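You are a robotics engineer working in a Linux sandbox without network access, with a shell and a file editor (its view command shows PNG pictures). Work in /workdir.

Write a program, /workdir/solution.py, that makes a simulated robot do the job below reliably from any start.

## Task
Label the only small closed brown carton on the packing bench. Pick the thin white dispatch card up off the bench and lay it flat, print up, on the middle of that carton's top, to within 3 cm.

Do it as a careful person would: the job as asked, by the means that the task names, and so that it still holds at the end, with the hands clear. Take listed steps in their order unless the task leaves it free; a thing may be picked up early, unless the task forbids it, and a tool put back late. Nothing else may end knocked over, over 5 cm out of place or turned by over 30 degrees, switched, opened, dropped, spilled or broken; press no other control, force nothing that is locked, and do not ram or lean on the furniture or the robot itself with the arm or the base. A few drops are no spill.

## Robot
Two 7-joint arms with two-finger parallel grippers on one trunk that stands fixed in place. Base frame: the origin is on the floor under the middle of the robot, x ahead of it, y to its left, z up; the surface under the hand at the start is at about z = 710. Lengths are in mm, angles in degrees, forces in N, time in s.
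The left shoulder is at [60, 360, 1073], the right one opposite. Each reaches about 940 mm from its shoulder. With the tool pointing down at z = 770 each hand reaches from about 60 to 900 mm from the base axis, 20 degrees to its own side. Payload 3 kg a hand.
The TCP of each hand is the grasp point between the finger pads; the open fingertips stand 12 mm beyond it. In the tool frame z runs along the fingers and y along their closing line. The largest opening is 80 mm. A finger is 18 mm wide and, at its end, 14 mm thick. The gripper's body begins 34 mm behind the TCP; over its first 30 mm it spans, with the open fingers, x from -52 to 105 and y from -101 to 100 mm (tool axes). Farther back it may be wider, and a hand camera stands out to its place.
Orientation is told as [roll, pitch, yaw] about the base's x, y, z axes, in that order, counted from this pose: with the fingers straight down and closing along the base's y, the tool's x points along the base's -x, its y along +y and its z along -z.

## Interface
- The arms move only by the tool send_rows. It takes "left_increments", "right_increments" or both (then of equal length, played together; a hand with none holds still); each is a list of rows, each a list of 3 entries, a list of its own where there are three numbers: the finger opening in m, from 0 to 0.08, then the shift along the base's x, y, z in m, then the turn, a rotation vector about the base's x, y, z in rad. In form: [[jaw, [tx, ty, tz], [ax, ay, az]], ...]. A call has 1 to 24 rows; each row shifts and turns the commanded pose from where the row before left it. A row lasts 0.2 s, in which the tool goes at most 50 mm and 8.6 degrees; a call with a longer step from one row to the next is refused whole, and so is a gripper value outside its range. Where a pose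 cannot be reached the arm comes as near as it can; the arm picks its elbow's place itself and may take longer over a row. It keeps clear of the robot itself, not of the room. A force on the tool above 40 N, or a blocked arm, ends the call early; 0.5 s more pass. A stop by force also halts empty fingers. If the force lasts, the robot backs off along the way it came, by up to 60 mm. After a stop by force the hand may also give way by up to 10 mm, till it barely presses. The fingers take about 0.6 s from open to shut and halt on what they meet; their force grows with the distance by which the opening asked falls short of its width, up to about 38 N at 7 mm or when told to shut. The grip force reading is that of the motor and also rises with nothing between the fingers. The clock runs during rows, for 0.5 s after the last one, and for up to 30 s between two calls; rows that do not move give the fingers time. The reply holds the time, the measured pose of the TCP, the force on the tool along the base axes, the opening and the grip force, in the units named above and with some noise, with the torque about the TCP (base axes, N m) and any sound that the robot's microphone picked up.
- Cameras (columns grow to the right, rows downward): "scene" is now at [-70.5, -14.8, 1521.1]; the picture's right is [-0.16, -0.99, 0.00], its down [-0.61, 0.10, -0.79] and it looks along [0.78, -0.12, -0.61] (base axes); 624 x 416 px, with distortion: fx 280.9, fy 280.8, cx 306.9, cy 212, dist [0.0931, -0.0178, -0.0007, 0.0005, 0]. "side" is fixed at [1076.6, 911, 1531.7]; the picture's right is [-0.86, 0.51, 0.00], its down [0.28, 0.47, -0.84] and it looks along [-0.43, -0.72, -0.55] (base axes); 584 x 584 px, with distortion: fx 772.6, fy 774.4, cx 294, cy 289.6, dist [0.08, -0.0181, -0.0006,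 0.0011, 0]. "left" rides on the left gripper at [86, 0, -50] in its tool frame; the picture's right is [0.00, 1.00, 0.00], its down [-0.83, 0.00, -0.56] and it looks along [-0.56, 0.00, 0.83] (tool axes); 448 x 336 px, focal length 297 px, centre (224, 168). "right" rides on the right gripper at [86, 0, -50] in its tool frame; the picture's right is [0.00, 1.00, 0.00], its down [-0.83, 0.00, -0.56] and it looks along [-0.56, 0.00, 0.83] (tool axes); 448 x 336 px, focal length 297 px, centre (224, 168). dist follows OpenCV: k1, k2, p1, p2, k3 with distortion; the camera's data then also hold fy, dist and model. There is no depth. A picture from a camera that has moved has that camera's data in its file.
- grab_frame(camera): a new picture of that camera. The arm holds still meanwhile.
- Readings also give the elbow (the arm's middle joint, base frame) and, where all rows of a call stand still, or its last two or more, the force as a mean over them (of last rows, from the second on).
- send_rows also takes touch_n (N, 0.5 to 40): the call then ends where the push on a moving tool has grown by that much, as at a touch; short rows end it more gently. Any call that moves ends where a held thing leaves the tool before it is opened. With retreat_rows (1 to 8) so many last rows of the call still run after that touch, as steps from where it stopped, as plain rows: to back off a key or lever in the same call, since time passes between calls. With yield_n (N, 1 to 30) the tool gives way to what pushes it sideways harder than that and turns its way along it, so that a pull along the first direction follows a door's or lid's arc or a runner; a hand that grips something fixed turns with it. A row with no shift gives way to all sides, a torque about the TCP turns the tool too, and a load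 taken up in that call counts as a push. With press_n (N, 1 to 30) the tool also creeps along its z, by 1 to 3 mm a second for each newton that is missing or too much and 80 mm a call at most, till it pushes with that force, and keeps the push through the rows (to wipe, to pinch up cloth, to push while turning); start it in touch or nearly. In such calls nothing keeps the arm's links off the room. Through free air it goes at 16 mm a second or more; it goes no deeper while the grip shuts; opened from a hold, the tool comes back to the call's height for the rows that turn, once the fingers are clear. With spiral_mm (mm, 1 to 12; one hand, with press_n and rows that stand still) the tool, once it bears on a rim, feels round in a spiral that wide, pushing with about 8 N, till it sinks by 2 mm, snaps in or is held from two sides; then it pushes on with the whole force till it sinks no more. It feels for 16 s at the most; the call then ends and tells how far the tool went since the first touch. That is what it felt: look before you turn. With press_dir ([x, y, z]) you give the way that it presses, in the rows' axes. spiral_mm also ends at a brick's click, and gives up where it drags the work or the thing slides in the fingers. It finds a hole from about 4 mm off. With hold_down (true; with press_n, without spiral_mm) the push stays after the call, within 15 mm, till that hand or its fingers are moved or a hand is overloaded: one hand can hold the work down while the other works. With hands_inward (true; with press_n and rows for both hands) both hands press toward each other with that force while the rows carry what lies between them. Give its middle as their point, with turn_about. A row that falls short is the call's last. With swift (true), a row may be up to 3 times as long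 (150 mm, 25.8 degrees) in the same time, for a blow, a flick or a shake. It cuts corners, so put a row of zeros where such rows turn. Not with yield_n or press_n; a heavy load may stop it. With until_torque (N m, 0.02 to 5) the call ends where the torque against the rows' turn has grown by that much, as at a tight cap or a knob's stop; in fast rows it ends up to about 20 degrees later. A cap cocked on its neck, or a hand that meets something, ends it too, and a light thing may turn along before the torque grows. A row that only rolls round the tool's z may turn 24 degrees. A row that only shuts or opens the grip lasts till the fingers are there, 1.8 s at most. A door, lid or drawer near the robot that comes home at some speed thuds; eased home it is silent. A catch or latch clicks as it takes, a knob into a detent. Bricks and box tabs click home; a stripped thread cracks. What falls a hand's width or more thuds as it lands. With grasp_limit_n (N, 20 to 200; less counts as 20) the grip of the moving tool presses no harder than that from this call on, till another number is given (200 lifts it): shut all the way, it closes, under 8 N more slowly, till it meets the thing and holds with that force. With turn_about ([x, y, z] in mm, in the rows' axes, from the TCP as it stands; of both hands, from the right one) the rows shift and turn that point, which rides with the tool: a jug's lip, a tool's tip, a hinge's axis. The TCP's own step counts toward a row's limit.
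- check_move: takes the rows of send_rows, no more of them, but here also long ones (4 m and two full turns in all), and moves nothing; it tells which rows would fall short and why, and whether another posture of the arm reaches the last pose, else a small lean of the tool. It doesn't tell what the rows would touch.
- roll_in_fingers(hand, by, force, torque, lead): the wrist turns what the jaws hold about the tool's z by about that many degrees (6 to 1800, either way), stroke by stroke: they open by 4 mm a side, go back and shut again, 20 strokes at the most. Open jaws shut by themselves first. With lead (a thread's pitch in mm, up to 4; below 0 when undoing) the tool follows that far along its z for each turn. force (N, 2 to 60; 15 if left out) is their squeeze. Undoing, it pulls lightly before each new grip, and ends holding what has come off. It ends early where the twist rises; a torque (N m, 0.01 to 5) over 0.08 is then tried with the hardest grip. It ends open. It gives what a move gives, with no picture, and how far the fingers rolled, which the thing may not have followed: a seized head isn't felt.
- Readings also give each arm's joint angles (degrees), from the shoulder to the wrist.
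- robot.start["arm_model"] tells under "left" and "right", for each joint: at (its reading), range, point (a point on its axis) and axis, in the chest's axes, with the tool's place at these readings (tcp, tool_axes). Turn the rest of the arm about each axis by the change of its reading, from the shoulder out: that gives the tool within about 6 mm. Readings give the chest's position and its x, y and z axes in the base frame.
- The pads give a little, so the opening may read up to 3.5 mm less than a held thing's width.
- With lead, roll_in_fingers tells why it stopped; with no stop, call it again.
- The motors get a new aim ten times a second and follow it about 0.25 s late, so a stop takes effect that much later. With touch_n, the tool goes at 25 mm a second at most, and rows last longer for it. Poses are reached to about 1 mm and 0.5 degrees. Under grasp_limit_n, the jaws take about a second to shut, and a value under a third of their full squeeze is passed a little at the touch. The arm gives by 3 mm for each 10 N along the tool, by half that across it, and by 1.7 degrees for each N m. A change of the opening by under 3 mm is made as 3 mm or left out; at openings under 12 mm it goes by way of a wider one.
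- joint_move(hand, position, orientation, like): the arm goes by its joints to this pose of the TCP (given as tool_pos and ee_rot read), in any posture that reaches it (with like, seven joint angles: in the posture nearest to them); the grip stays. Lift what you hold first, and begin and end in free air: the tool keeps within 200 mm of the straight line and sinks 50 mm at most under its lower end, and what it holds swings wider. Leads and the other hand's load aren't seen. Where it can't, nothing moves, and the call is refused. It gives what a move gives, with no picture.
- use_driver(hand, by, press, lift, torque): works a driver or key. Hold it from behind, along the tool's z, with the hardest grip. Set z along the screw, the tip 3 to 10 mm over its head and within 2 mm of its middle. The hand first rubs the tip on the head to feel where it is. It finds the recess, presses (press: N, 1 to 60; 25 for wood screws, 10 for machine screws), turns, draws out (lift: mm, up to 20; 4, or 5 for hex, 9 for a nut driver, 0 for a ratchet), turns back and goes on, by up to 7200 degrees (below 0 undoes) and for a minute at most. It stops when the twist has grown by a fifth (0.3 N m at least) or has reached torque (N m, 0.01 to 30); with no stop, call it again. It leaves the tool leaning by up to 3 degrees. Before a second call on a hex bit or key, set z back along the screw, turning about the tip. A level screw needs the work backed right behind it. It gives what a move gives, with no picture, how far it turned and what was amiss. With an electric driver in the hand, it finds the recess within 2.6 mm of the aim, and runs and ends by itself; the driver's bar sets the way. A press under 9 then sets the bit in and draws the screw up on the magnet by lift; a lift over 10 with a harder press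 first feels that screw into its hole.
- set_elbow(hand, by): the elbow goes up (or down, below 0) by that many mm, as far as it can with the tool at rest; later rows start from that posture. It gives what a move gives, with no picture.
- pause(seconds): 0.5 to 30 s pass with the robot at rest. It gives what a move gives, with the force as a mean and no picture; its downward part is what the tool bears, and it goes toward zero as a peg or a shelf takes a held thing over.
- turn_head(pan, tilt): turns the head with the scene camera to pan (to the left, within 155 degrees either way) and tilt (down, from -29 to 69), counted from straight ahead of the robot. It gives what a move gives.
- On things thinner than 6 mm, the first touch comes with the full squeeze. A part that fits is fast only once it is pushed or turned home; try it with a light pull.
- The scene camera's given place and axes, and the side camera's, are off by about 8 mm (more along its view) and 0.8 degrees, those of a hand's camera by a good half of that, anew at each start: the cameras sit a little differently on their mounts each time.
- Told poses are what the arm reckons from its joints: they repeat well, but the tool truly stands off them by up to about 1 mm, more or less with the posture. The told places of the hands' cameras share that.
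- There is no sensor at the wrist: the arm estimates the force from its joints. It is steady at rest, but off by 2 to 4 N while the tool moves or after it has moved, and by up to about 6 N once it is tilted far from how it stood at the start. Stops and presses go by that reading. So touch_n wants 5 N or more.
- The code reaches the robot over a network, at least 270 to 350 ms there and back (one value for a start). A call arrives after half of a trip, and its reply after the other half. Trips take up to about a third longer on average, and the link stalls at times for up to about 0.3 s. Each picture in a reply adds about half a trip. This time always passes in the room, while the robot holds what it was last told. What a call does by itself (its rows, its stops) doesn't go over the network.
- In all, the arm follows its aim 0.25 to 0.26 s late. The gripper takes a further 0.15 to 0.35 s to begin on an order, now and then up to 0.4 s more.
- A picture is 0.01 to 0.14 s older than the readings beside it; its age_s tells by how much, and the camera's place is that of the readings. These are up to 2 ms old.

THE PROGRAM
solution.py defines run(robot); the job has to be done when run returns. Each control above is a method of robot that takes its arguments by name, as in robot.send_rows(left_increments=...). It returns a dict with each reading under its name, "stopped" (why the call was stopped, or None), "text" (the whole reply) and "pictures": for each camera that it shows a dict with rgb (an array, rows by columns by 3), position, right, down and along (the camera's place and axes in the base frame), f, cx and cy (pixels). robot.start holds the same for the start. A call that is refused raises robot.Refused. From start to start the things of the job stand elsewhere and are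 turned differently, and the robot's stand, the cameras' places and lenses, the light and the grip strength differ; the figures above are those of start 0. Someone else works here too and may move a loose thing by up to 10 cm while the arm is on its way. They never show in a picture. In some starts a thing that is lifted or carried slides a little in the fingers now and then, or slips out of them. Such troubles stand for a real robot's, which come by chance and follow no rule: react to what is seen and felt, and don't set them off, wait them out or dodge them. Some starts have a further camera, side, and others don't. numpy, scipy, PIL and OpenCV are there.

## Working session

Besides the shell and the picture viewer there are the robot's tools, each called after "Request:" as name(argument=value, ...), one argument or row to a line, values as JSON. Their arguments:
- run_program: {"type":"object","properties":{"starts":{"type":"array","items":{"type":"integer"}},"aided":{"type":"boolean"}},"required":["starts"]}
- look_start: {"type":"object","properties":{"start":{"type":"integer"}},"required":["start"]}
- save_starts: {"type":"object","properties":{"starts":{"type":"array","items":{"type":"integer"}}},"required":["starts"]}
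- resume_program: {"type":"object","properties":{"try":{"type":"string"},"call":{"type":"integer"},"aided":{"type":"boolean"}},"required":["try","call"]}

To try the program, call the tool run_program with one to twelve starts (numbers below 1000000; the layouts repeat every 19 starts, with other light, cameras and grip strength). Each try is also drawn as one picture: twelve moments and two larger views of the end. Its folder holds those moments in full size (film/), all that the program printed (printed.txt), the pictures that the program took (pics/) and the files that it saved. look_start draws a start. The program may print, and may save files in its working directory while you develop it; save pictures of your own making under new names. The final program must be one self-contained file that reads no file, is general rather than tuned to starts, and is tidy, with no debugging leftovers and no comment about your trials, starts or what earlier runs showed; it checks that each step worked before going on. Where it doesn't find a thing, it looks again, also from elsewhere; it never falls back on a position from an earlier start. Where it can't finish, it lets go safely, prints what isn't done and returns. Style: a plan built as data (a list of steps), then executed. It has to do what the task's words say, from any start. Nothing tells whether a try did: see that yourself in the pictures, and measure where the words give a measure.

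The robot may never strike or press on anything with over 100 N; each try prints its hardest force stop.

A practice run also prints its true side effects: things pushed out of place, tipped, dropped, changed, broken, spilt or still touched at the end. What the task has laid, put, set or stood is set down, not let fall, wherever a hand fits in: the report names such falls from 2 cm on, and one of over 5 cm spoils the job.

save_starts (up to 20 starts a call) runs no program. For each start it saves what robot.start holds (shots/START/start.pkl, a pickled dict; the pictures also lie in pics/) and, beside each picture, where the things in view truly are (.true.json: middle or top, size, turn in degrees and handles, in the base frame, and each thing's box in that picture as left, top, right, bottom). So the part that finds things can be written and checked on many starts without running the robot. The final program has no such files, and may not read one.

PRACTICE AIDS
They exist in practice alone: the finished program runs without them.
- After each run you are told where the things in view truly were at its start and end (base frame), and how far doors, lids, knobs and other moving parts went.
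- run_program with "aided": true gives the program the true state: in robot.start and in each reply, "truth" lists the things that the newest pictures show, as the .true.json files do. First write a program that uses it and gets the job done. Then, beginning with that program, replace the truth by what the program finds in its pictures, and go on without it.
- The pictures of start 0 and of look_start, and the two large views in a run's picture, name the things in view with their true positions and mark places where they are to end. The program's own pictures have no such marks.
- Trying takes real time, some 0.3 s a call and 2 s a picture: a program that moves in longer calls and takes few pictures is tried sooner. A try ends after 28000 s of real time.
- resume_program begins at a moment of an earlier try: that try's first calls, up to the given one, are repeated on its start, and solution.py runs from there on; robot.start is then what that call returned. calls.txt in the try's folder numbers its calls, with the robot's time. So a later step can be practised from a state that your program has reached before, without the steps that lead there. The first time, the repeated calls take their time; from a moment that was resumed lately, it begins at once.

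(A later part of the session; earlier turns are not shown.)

View /tmp/m_scene_0.png

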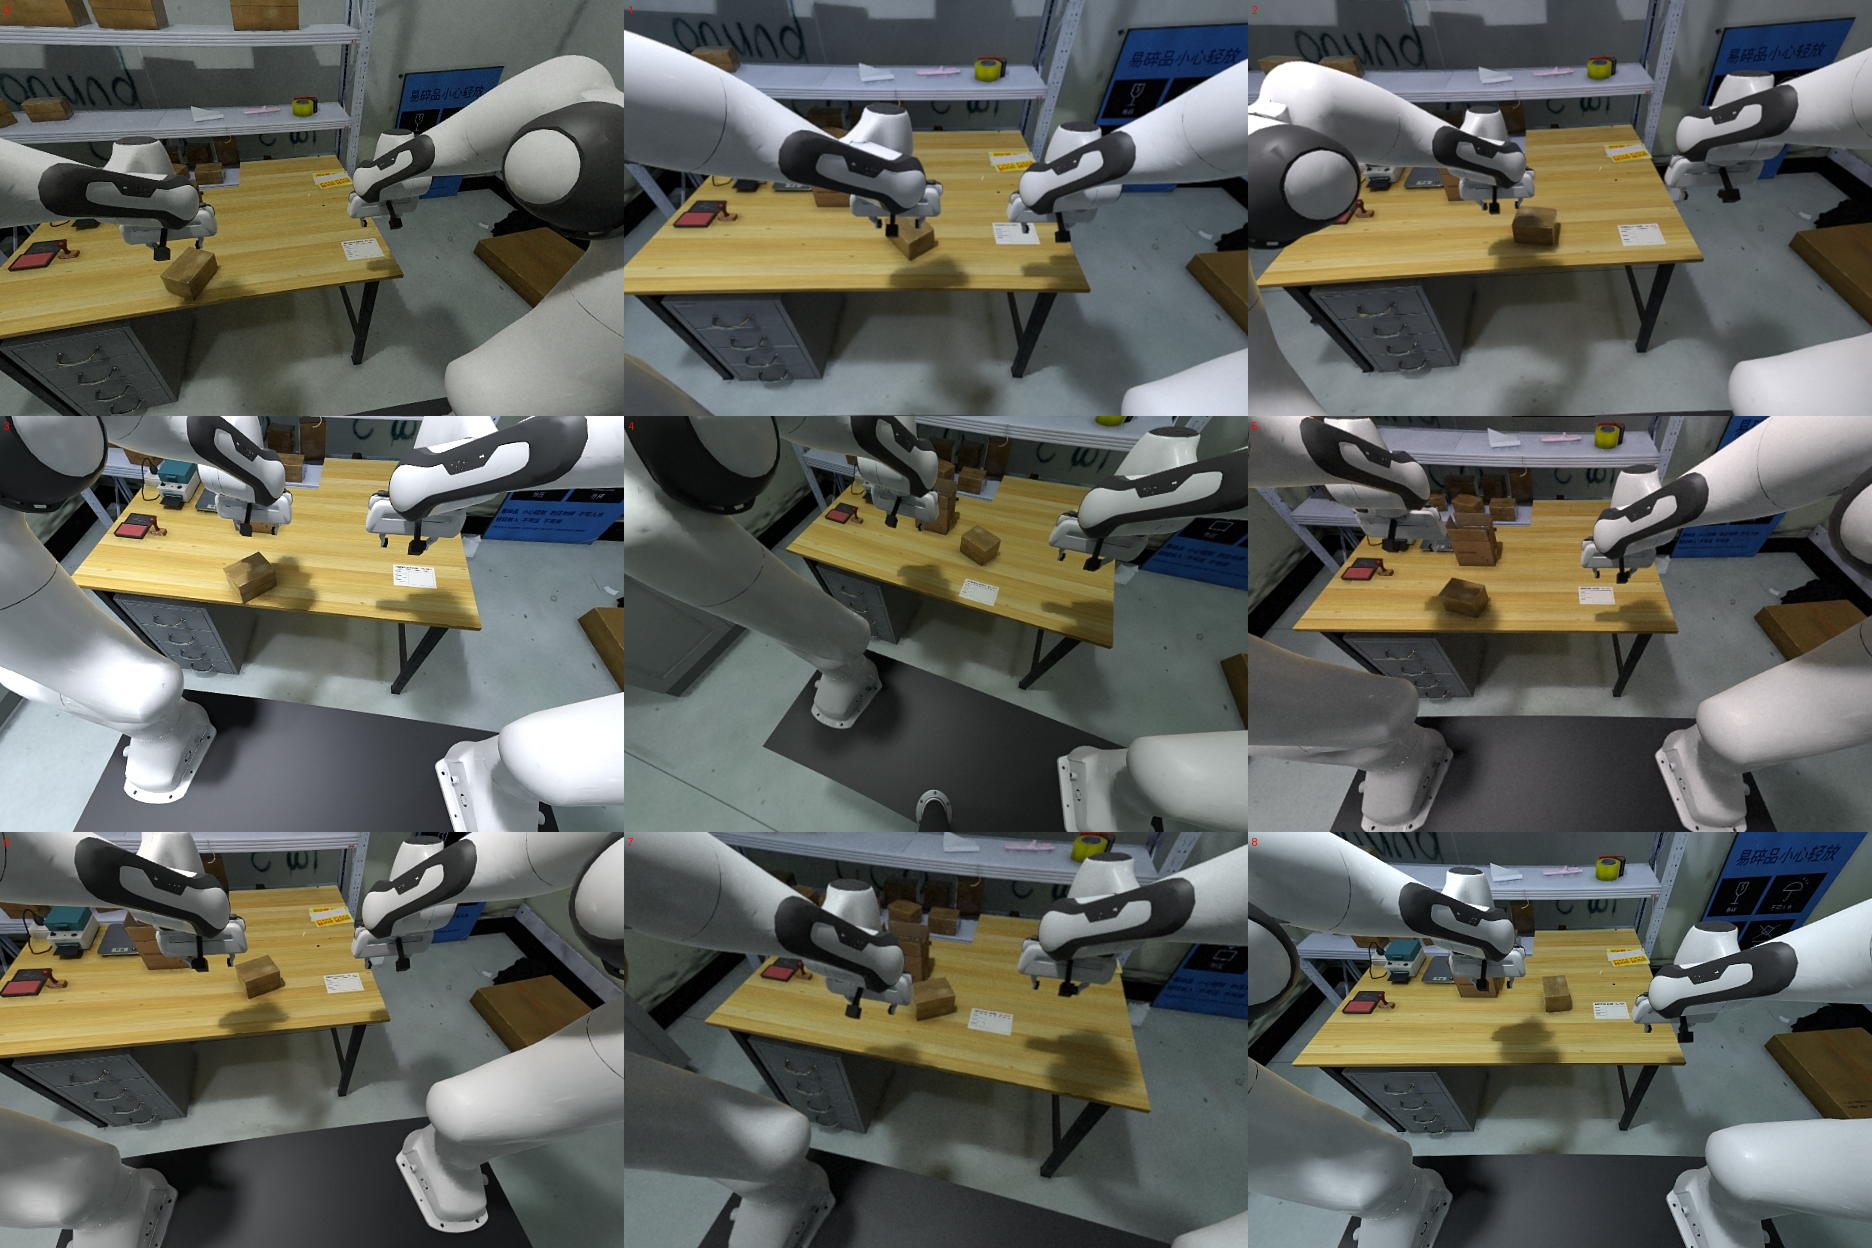

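View /tmp/m_scene_1.png

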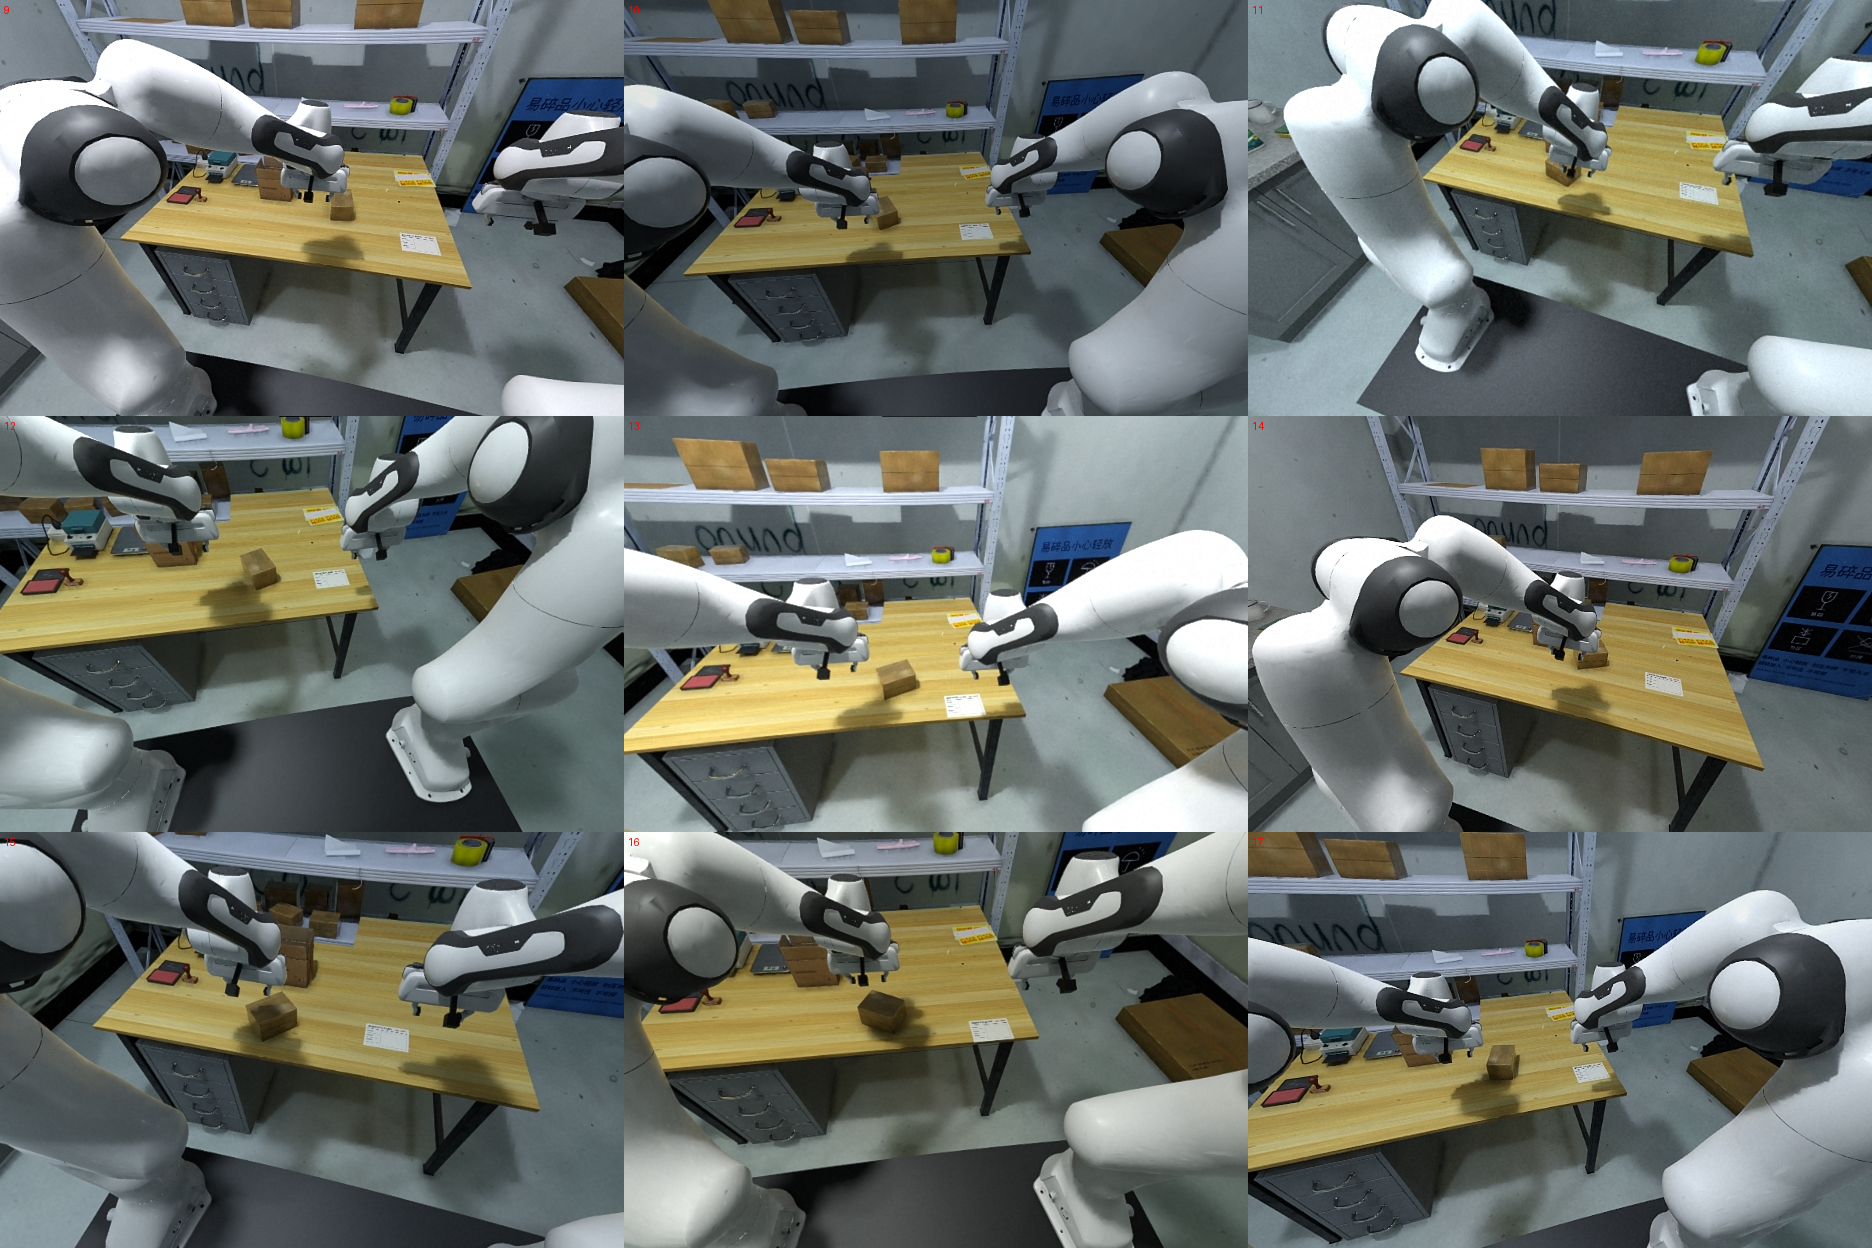

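View /tmp/m_left_0.png

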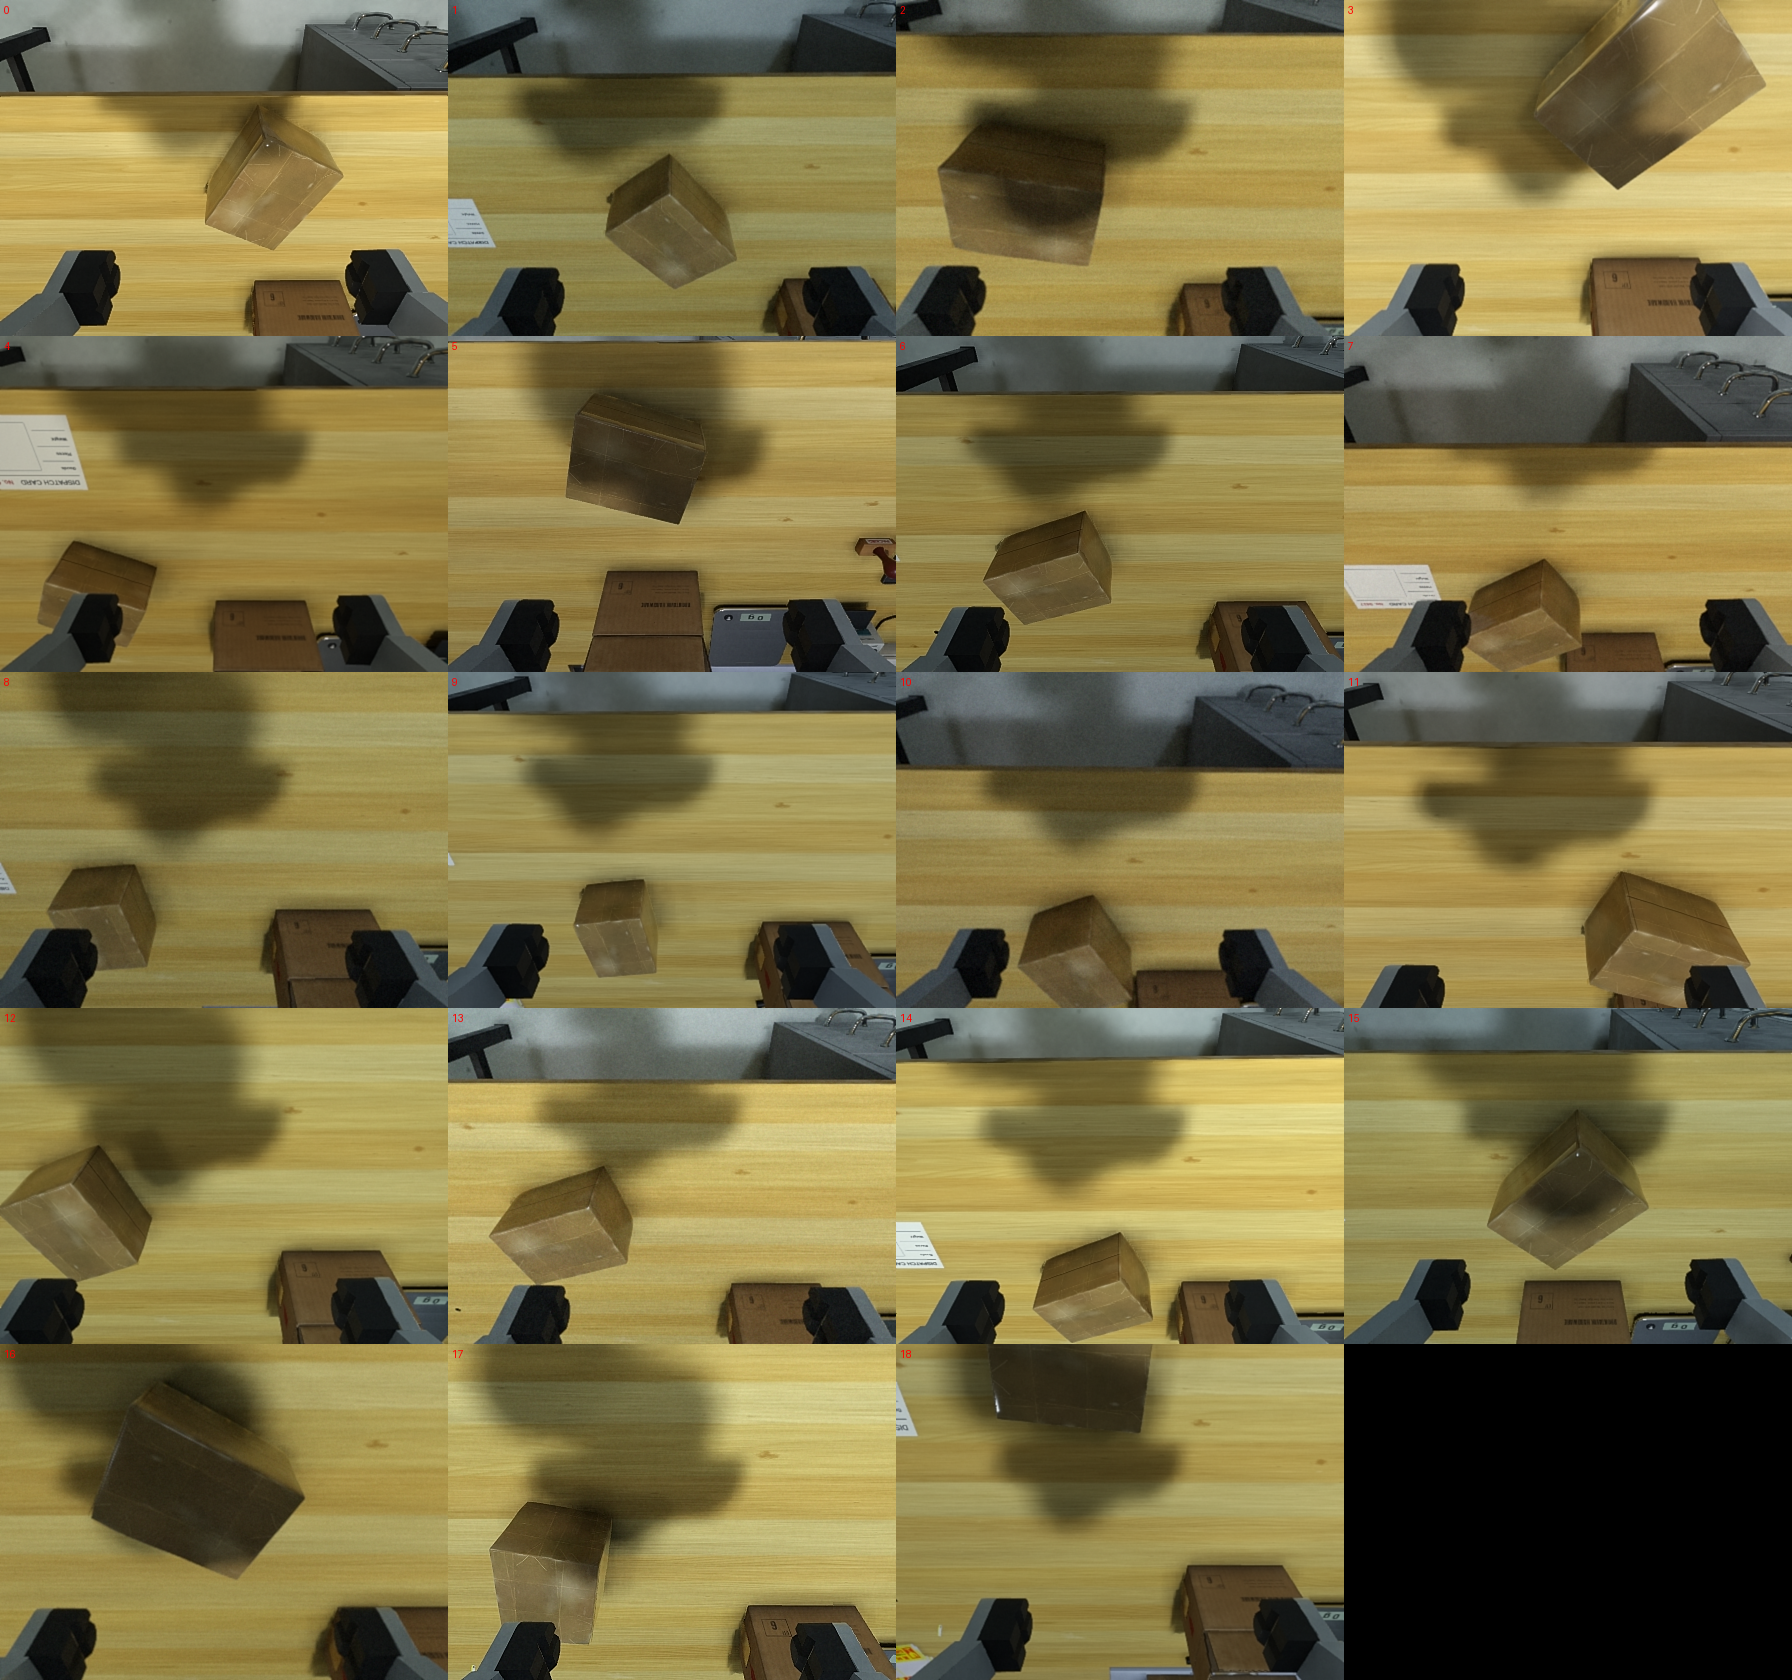

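View /tmp/m_right_0.png

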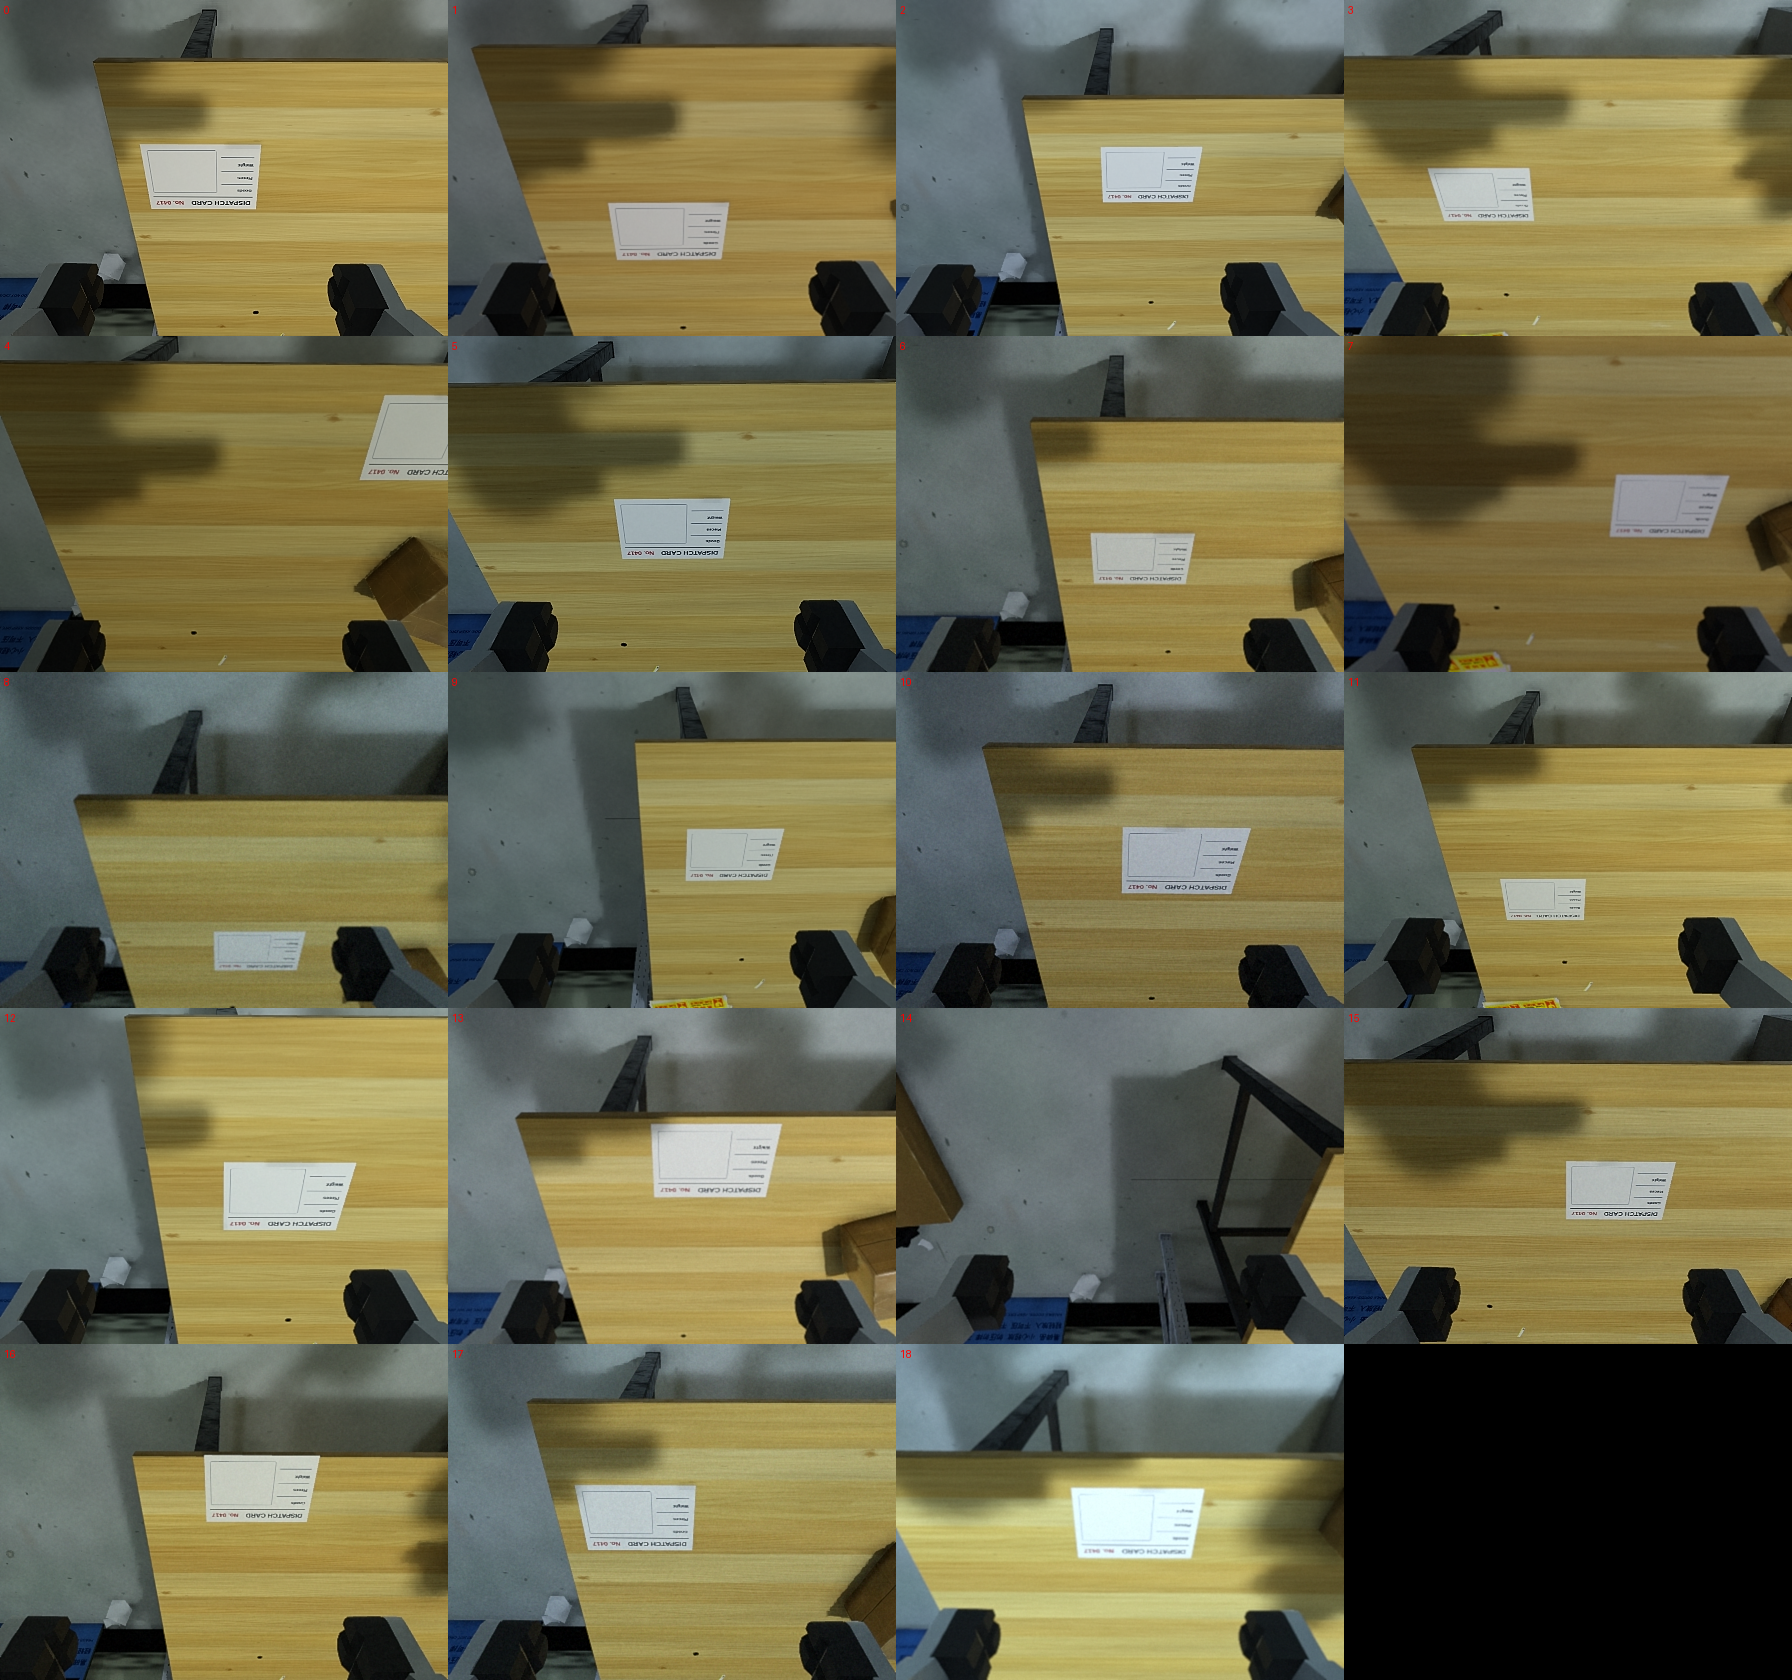

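View /tmp/m_side_0.png

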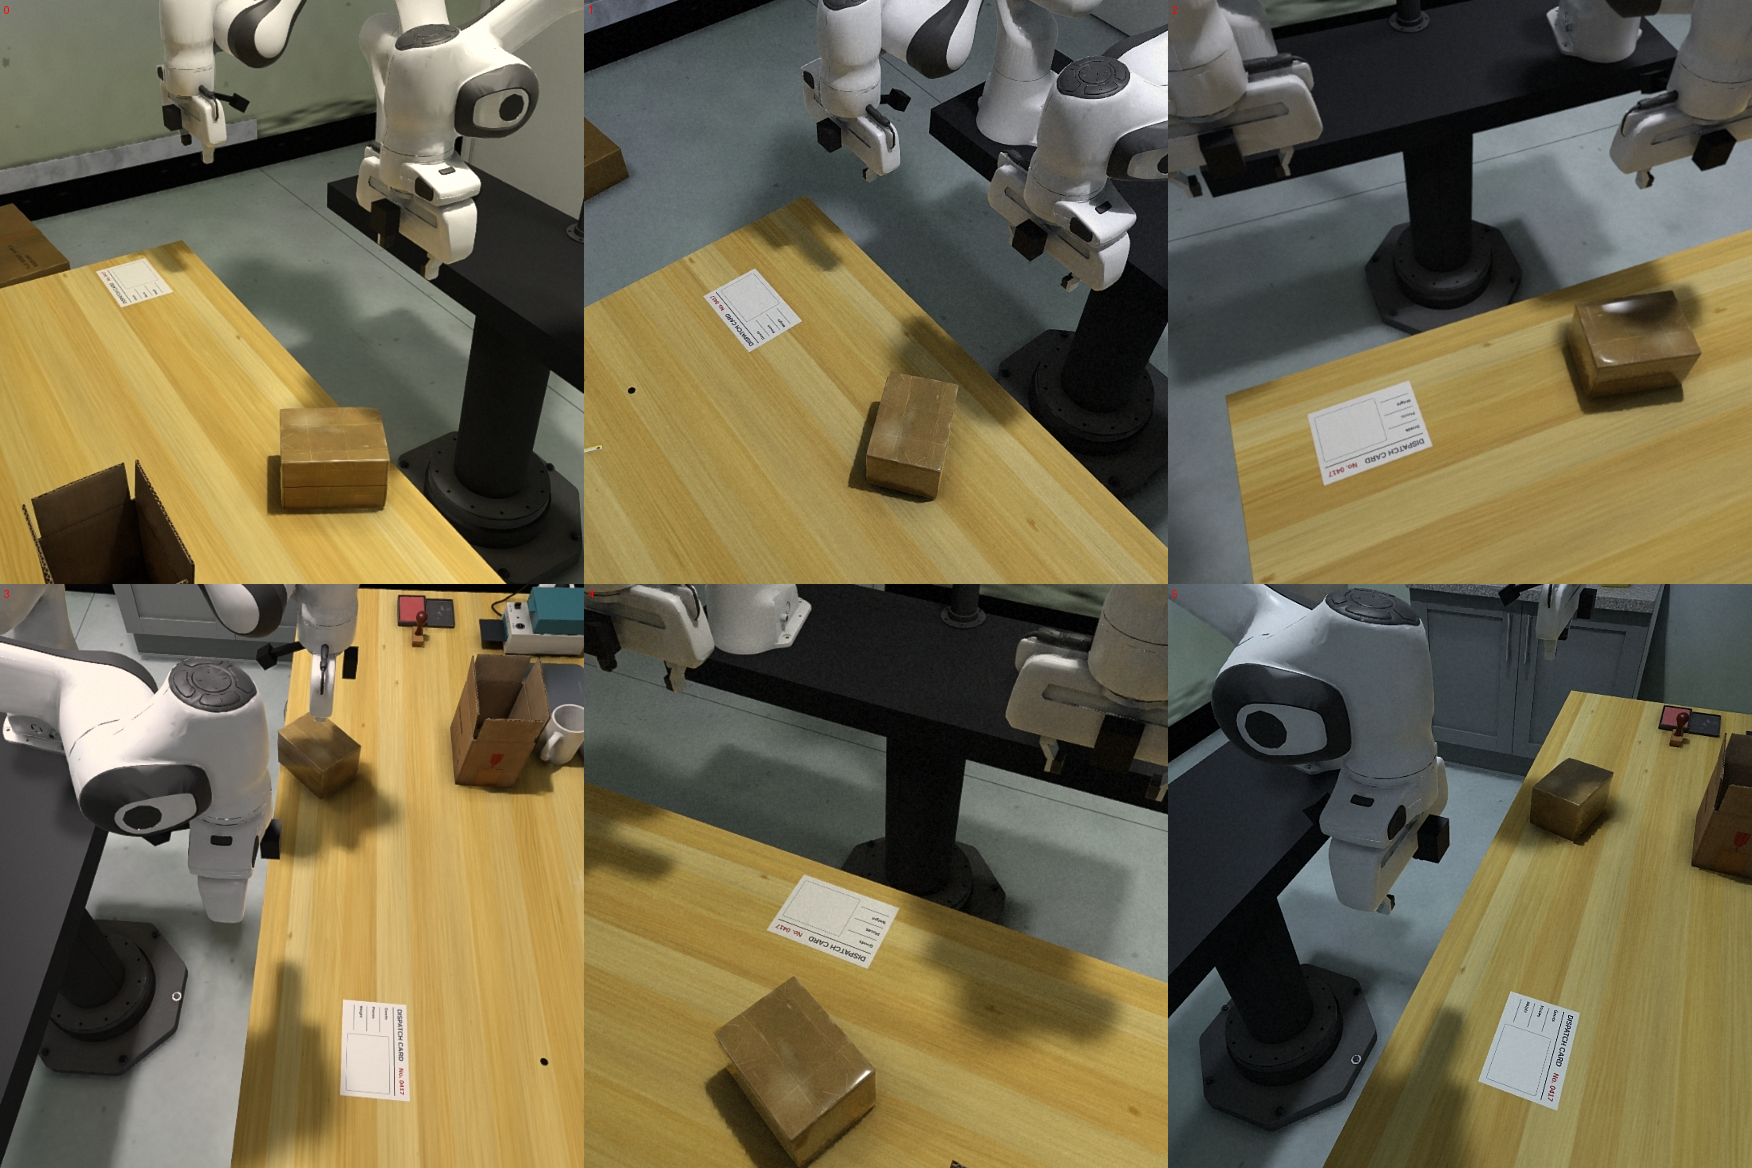

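```bash
mkdir -p /workdir/dev && cd /workdir/dev && cat > kin.py <<'EOF'
import numpy as np, pickle, json, cv2
from scipy.spatial.transform import Rotation as Rot
def load(s): return pickle.load(open(f'/workdir/shots/{s}/start.pkl','rb'))
def truth(s):
    out={}
    for c in ('scene','left','right','side'):
        try:
            for t in json.load(open(f'/workdir/shots/{s}/pics/000_{c}.true.json'))['things']: out[t['name']]=t
        except FileNotFoundError: pass
    return out
def rod(a,t):
    K=np.array([[0,-a[2],a[1]],[a[2],0,-a[0]],[-a[1],a[0],0]])
    return np.eye(3)+np.sin(t)*K+(1-np.cos(t))*K@K
class Arm:
    def __init__(s,start,hand):
        m=start['arm_model'][hand]; s.q0=np.radians(m['at']); s.lim=np.radians(m['range'])
        c=np.array(start['chest position'])
        s.p=np.array(m['point'])+c; s.a=np.array(m['axis']); s.a/=np.linalg.norm(s.a,axis=1)[:,None]
        s.tcp=np.array(m['tcp'])+c; s.R=np.array(m['tool_axes']).T
    def fk(s,q):
        R=np.eye(3); t=np.zeros(3); P=[];A=[]
        for i in range(7):
            P.append(R@s.p[i]+t); A.append(R@s.a[i])
            Ri=rod(s.a[i],q[i]-s.q0[i]); t=R@(s.p[i]-Ri@s.p[i])+t; R=R@Ri
        return R@s.tcp+t,R@s.R,np.array(P),np.array(A)
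    def ik(s,p,R,q,it=80,margin=np.radians(3)):
        q=q.copy()
        for k in range(it):
            pp,RR,P,A=s.fk(q)
            e=np.r_[(p-pp)/300,Rot.from_matrix(R@RR.T).as_rotvec()]
            if np.linalg.norm(e)<1e-3: return q,True
            J=np.vstack([np.cross(A,pp-P).T/300,A.T])
            dq=J.T@np.linalg.solve(J@J.T+0.003*np.eye(6),e)
            n=np.abs(dq).max()
            if n>0.4: dq*=0.4/n
            q=np.clip(q+dq,s.lim[:,0]+margin,s.lim[:,1]-margin)
        return q,False
def level(yaw,side,pitch=0):
    y=np.radians(yaw);p=np.radians(pitch)
    z=np.array([np.cos(y)*np.cos(p),np.sin(y)*np.cos(p),-np.sin(p)])
    x=side*np.array([-np.sin(y),np.cos(y),0])
    return np.column_stack([x,np.cross(z,x),z])
def ray(c,uv):
    uv=np.atleast_2d(np.array(uv,float))
    K=np.array([[c['f'],0,c['cx']],[0,c.get('fy',c['f']),c['cy']],[0,0,1]])
    n=cv2.undistortPoints(uv[:,None,:],K,np.array(c.get('dist',np.zeros(5)),float))[:,0]
    return n[:,:1]*np.array(c['right'])+n[:,1:]*np.array(c['down'])+np.array(c['along'])
def onz(c,uv,z):
    d=ray(c,uv); o=np.array(c['position']); return o+d*((z-o[2])/d[:,2])[:,None]
EOF
python3 -c "
from kin import *
np.set_printoptions(precision=0,suppress=True,linewidth=200)
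d=load(5);c=d['pictures']['scene']
print('stand front', onz(c,[(200,301),(420,301)],740))
print('bench', onz(c,[(48,213),(428,214)],710))
d=load(4);c=d['pictures']['scene']
print('stand', onz(c,[(140,330),(300,257),(480,318)],740))
d=load(0)
A=Arm(d,'left')
rng=np.random.default_rng(0)
for p,yaw in (((520,0,710),0),((520,0,710),-20),((520,0,710),-40),((470,0,710),0),((470,-100,710),0),((470,-100,710),-30),((570,-200,710),0),((570,-200,710),-30)):
  for side in (1,-1):
    sols=[]
    for k in range(40):
        q,ok=A.ik(np.array(p,float),level(yaw,side),rng.uniform(A.lim[:,0],A.lim[:,1]))
        if ok:
            m=np.degrees(np.minimum(q-A.lim[:,0],A.lim[:,1]-q).min()); sols.append((m,q))
    sols.sort(key=lambda x:-x[0])
    print(p,yaw,side,len(sols))
    for m,q in sols[:2]:
        P=A.fk(q)[2]; print('    ',round(m),np.degrees(q),'elbow',P[3],'wrist',P[5])
"

```

```text
stand front [[ 170.  315.  740.]
 [ 179. -324.  740.]]
bench [[ 507.  953.  710.]
 [ 520. -453.  710.]]
stand [[-183.  486.  740.]
 [ 164.  149.  740.]
 [ 182. -391.  740.]]
(520, 0, 710) 0 1 14
     27 [  75.   61.  -19.  115. -114.   73.   92.] elbow [ 168.   64. 1157.] wrist [313.  -2. 798.]
     23 [  92.   69.  -34.  113. -103.   59.   96.] elbow [  97.   39. 1123.] wrist [313.  -9. 798.]
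(520, 0, 710) 0 -1 11
     40 [  66.   59.  -11.  115. -119.   79.  -91.] elbow [ 201.   80. 1166.] wrist [313.   2. 798.]
     37 [  77.   62.  -21.  114. -113.   71.  -88.] elbow [ 159.   60. 1154.] wrist [313.  -3. 798.]
(520, 0, 710) -20 1 13
     12 [  80.   63.  -26.  121. -135.   74.  107.] elbow [ 149.   55. 1149.] wrist [316.  46. 794.]
     5 [  37.   56.    8.  124. -159.   93.   84.] elbow [ 300.  166. 1180.] wrist [329.  80. 798.]
(520, 0, 710) -20 -1 20
     18 [  59.   57.   -9.  123. -146.   85.  -84.] elbow [ 229.  101. 1177.] wrist [322.  62. 797.]
     15 [  53.   56.   -5.  123. -149.   88.  -87.] elbow [ 249.  116. 1180.] wrist [324.  66. 798.]
(520, 0, 710) -40 1 10
     12 [ -5.  66.  30. 124. 152.  83.  63.] elbow [ 380.  345. 1137.] wrist [387. 164. 788.]
     3 [-38.  96.  50. 120. 130.  57.  36.] elbow [341. 502. 988.] wrist [407. 187. 762.]
(520, 0, 710) -40 -1 13
     21 [ -18.   75.   39.  123.  143.   75. -127.] elbow [ 382.  411. 1093.] wrist [395. 174. 780.]
     19 [  99.   80.  -42.  123. -144.   75.  -47.] elbow [  67.   34. 1067.] wrist [323.  87. 774.]
(470, 0, 710) 0 1 13
     27 [  76.   58.  -14.  120. -111.   78.   92.] elbow [ 155.   63. 1170.] wrist [263.  -3. 798.]
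     23 [101.  69. -36. 118. -96.  57.  96.] elbow [  47.   37. 1122.] wrist [263. -10. 798.]
(470, 0, 710) 0 -1 11
     41 [  76.   58.  -14.  120. -111.   78.  -88.] elbow [ 155.   63. 1170.] wrist [263.  -3. 798.]
     5 [-145.  -60. -159.  123. -135.  104. -102.] elbow [ 299.  156. 1162.] wrist [263.  18. 796.]
(470, -100, 710) 0 1 13
     37 [  67.   62.   -2.  105. -113.   83.   78.] elbow [ 186.   69. 1151.] wrist [263. -82. 796.]
     35 [  47.   64.   18.  107. -128.   97.   72.] elbow [ 260.  111. 1141.] wrist [263. -72. 794.]
(470, -100, 710) 0 -1 12
     37 [  74.   62.   -9.  105. -108.   78. -100.] elbow [ 159.   58. 1148.] wrist [263. -84. 797.]
     28 [  37.   68.   27.  108. -136.  103. -113.] elbow [ 292.  137. 1126.] wrist [263. -66. 791.]
(470, -100, 710) -30 1 11
     18 [  70.   59.  -11.  117. -146.   81.   95.] elbow [ 181.   72. 1168.] wrist [287.  -3. 798.]
     9 [ -9.  88.  47. 118. 155.  87.  38.] elbow [ 383.  351. 1026.] wrist [325.  64. 764.]
(470, -100, 710) -30 -1 11
     21 [  75.   60.  -15.  117. -143.   79.  -82.] elbow [ 163.   64. 1164.] wrist [285.  -7. 797.]
     21 [ -72.  -78.  137.  113. -124.   55.  -63.] elbow [  15.   37. 1078.] wrist [271. -31. 789.]
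(570, -200, 710) 0 1 10
     21 [  47.   78.   17.   73. -131.   83.   57.] elbow [ 263.  104. 1064.] wrist [ 363. -152.  784.]
     17 [  37.   82.   31.   75. -145.   90.   51.] elbow [ 292.  132. 1049.] wrist [ 363. -145.  779.]
(570, -200, 710) 0 -1 11
     21 [  45.   78.   20.   73. -134.   85. -124.] elbow [ 270.  110. 1062.] wrist [ 363. -151.  783.]
     21 [  44.   78.   21.   74. -135.   85. -124.] elbow [ 272.  112. 1061.] wrist [ 363. -150.  782.]
(570, -200, 710) -30 1 14
     20 [  82.   78.  -34.   84. -133.   53.   99.] elbow [ 152.   47. 1074.] wrist [ 384. -108.  797.]
     18 [ -98.  -78.  146.   84. -133.   53.   99.] elbow [ 152.   47. 1074.] wrist [ 384. -108.  797.]
(570, -200, 710) -30 -1 8
     25 [  74.   73.  -25.   85. -139.   58.  -86.] elbow [ 181.   57. 1091.] wrist [ 388. -102.  798.]
     10 [  54.   68.   -2.   87. -154.   67.  -99.] elbow [ 251.   98. 1112.] wrist [397. -85. 797.]
```

```bash
cd /workdir/dev && python3 -c "
from kin import *
np.set_printoptions(precision=0,suppress=True,linewidth=200)
for s in range(19):
    d=load(s); out=[]
    for cam in ('left','right'):
        c=d['pictures'][cam]; im=cv2.GaussianBlur(c['rgb'],(0,0),1).astype(float)
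        sat=(im[...,0]-im[...,2])/(im.sum(2)+10)
        u=300 if cam=='right' else 130
        col=sat[:,u-5:u+5].mean(1); v=np.argmax(col>0.08)
        out.append(onz(c,[(u,v)],710)[0,0] if v>0 else np.nan)
    t=truth(s)
    print(s,np.array(out),t['dispatch card']['centre'][:2],t['small carton']['centre'][:2],t['small carton']['yaw'],t.get('packing carton front flap',{}).get('centre'))
"
cat > /workdir/dev/head.py <<'EOF'
import numpy as np
from scipy.spatial.transform import Rotation as Rot
DOWN=np.diag([-1.0,1.0,-1.0])
def level(yaw,side,pitch=0):
    y=np.radians(yaw);p=np.radians(pitch)
    z=np.array([np.cos(y)*np.cos(p),np.sin(y)*np.cos(p),-np.sin(p)])
    x=side*np.array([-np.sin(y),np.cos(y),0])
    return np.column_stack([x,np.cross(z,x),z])
def rpy(R): return Rot.from_matrix(R@DOWN.T).as_euler('xyz',degrees=True).tolist()
class B:
    def __init__(s,robot): s.r=robot; s.last=robot.start; s.jaw={h:min(0.08,robot.start[h+'_gripper_width']/1000) for h in('left','right')}
    def pos(s,h): return np.array(s.last[h+'_tool_pos'])
    def rot(s,h): return Rot.from_euler('xyz',s.last[h+'_ee_rot'],degrees=True).as_matrix()@DOWN
    def show(s,h,tag=''):
        l=s.last
        print(tag,'t',l['t'],l[h+'_tool_pos'],l[h+'_ee_rot'],'F',l[h+'_contact_force'],'w',l[h+'_gripper_width'],l[h+'_finger_force'],'q',l[h+'_joint angles'],l['stopped'],list(l.get('pictures',{})))
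    def truth(s,tag=''):
        for t in s.last.get('truth',[]):
            if t['name'] in('dispatch card','small carton'): print('   ',tag,t['name'],t['centre'],t['yaw'],t['tilt'],t['foot_top_z'],t['size'])
    def thing(s,n):
        return [t for t in s.last['truth'] if t['name']==n][0]
    def rows(s,h,rows,tag='',**k):
        s.last=s.r.send_rows(**{h+'_increments':rows},**k); s.show(h,tag); return s.last
    def go(s,h,p=None,R=None,jaw=None,step=40,tag='',d=None,**k):
        if jaw is not None: s.jaw[h]=jaw
        if d is None: d=np.zeros(3) if p is None else np.array(p,float)-s.pos(h)
        d=np.array(d,float)
        w=np.zeros(3) if R is None else Rot.from_matrix(R@s.rot(h).T).as_rotvec()
        n=int(max(1,np.ceil(np.linalg.norm(d)/step),np.ceil(np.linalg.norm(w)/0.13)))
        rows=[[s.jaw[h],(d/n/1000).tolist(),(w/n).tolist()]]*n
        for i in range(0,n,24):
            s.rows(h,rows[i:i+24],tag,**k)
            if s.last['stopped']: break
        return s.last
    def grab(s,c):
        r=s.r.grab_frame(camera=c)
        if 'truth' in r: s.last=dict(s.last,truth=r['truth']); s.truth(c)
        return r
EOF
cat /workdir/dev/head.py > /workdir/solution.py; cat >> /workdir/solution.py <<'EOF'
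def run(robot):
    b=B(robot); b.truth()
    c=np.array(b.thing('dispatch card')['centre'])
    b.go('right',[c[0]+15,c[1],760],DOWN,jaw=0.04,tag='above')
    print(b.last['text'])
    b.grab('right')
    b.go('right',[c[0]+15,c[1],730],tag='near')
    b.go('right',d=[0,0,-16],step=2,touch_n=5,tag='touch')
    print(b.last['text'])
    b.grab('right')
    b.go('right',d=[-60,0,0],step=10,press_n=5,tag='slide')
    print(b.last['text'])
    b.grab('right')
    b.go('right',d=[-40,100,0],step=10,tag='slide nopress')
    b.grab('right')
    r=b.grab('side'); print(r.keys(), r['text'])
    b.go('right',d=[0,0,60],tag='up')
    b.grab('right')
EOF
```

```text
0 [542. 547.] [700.0, -362.0] [646.0, 277.0] -119.0 None
1 [494. 490.] [732.0, -295.0] [685.0, 76.0] -52.0 None
2 [596. 590.] [724.0, -344.0] [750.0, 36.0] -11.0 [970.0, 315.0, 870.0]
3 [ nan 500.] [706.0, -275.0] [581.0, 304.0] -136.0 [870.0, 365.0, 870.0]
4 [502. 503.] [582.0, 82.0] [802.0, 150.0] -26.0 [870.0, 415.0, 870.0]
5 [500. 495.] [690.0, -177.0] [623.0, 358.0] 163.0 [870.0, 365.0, 870.0]
6 [549. 546.] [763.0, -286.0] [786.0, 55.0] -159.0 None
7 [491.  nan] [743.0, -4.0] [757.0, 217.0] -148.0 [870.0, 365.0, 870.0]
8 [ nan 492.] [785.0, -233.0] [846.0, 11.0] -83.0 [870.0, 365.0, 870.0]
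9 [547. 542.] [733.0, -325.0] [889.0, 22.0] -82.0 None
10 [598. 595.] [743.0, -256.0] [867.0, 194.0] 115.0 [970.0, 365.0, 870.0]
11 [550. 540.] [828.0, -358.0] [768.0, 254.0] -23.0 [920.0, 315.0, 870.0]
12 [ nan 540.] [746.0, -261.0] [801.0, 51.0] 111.0 [920.0, 415.0, 870.0]
13 [547. 545.] [610.0, -193.0] [735.0, 78.0] -160.0 None
14 [554.  nan] [832.0, -200.0] [878.0, 136.0] -153.0 [920.0, 365.0, 870.0]
15 [499. 498.] [679.0, -94.0] [645.0, 304.0] -135.0 [870.0, 315.0, 870.0]
16 [ nan 536.] [600.0, -303.0] [692.0, 92.0] -30.0 [920.0, 365.0, 870.0]
17 [ nan 543.] [700.0, -363.0] [811.0, 26.0] 78.0 [920.0, 365.0, 870.0]
18 [ nan 542.] [638.0, -175.0] [597.0, 120.0] 174.0 [920.0, 365.0, 870.0]
```

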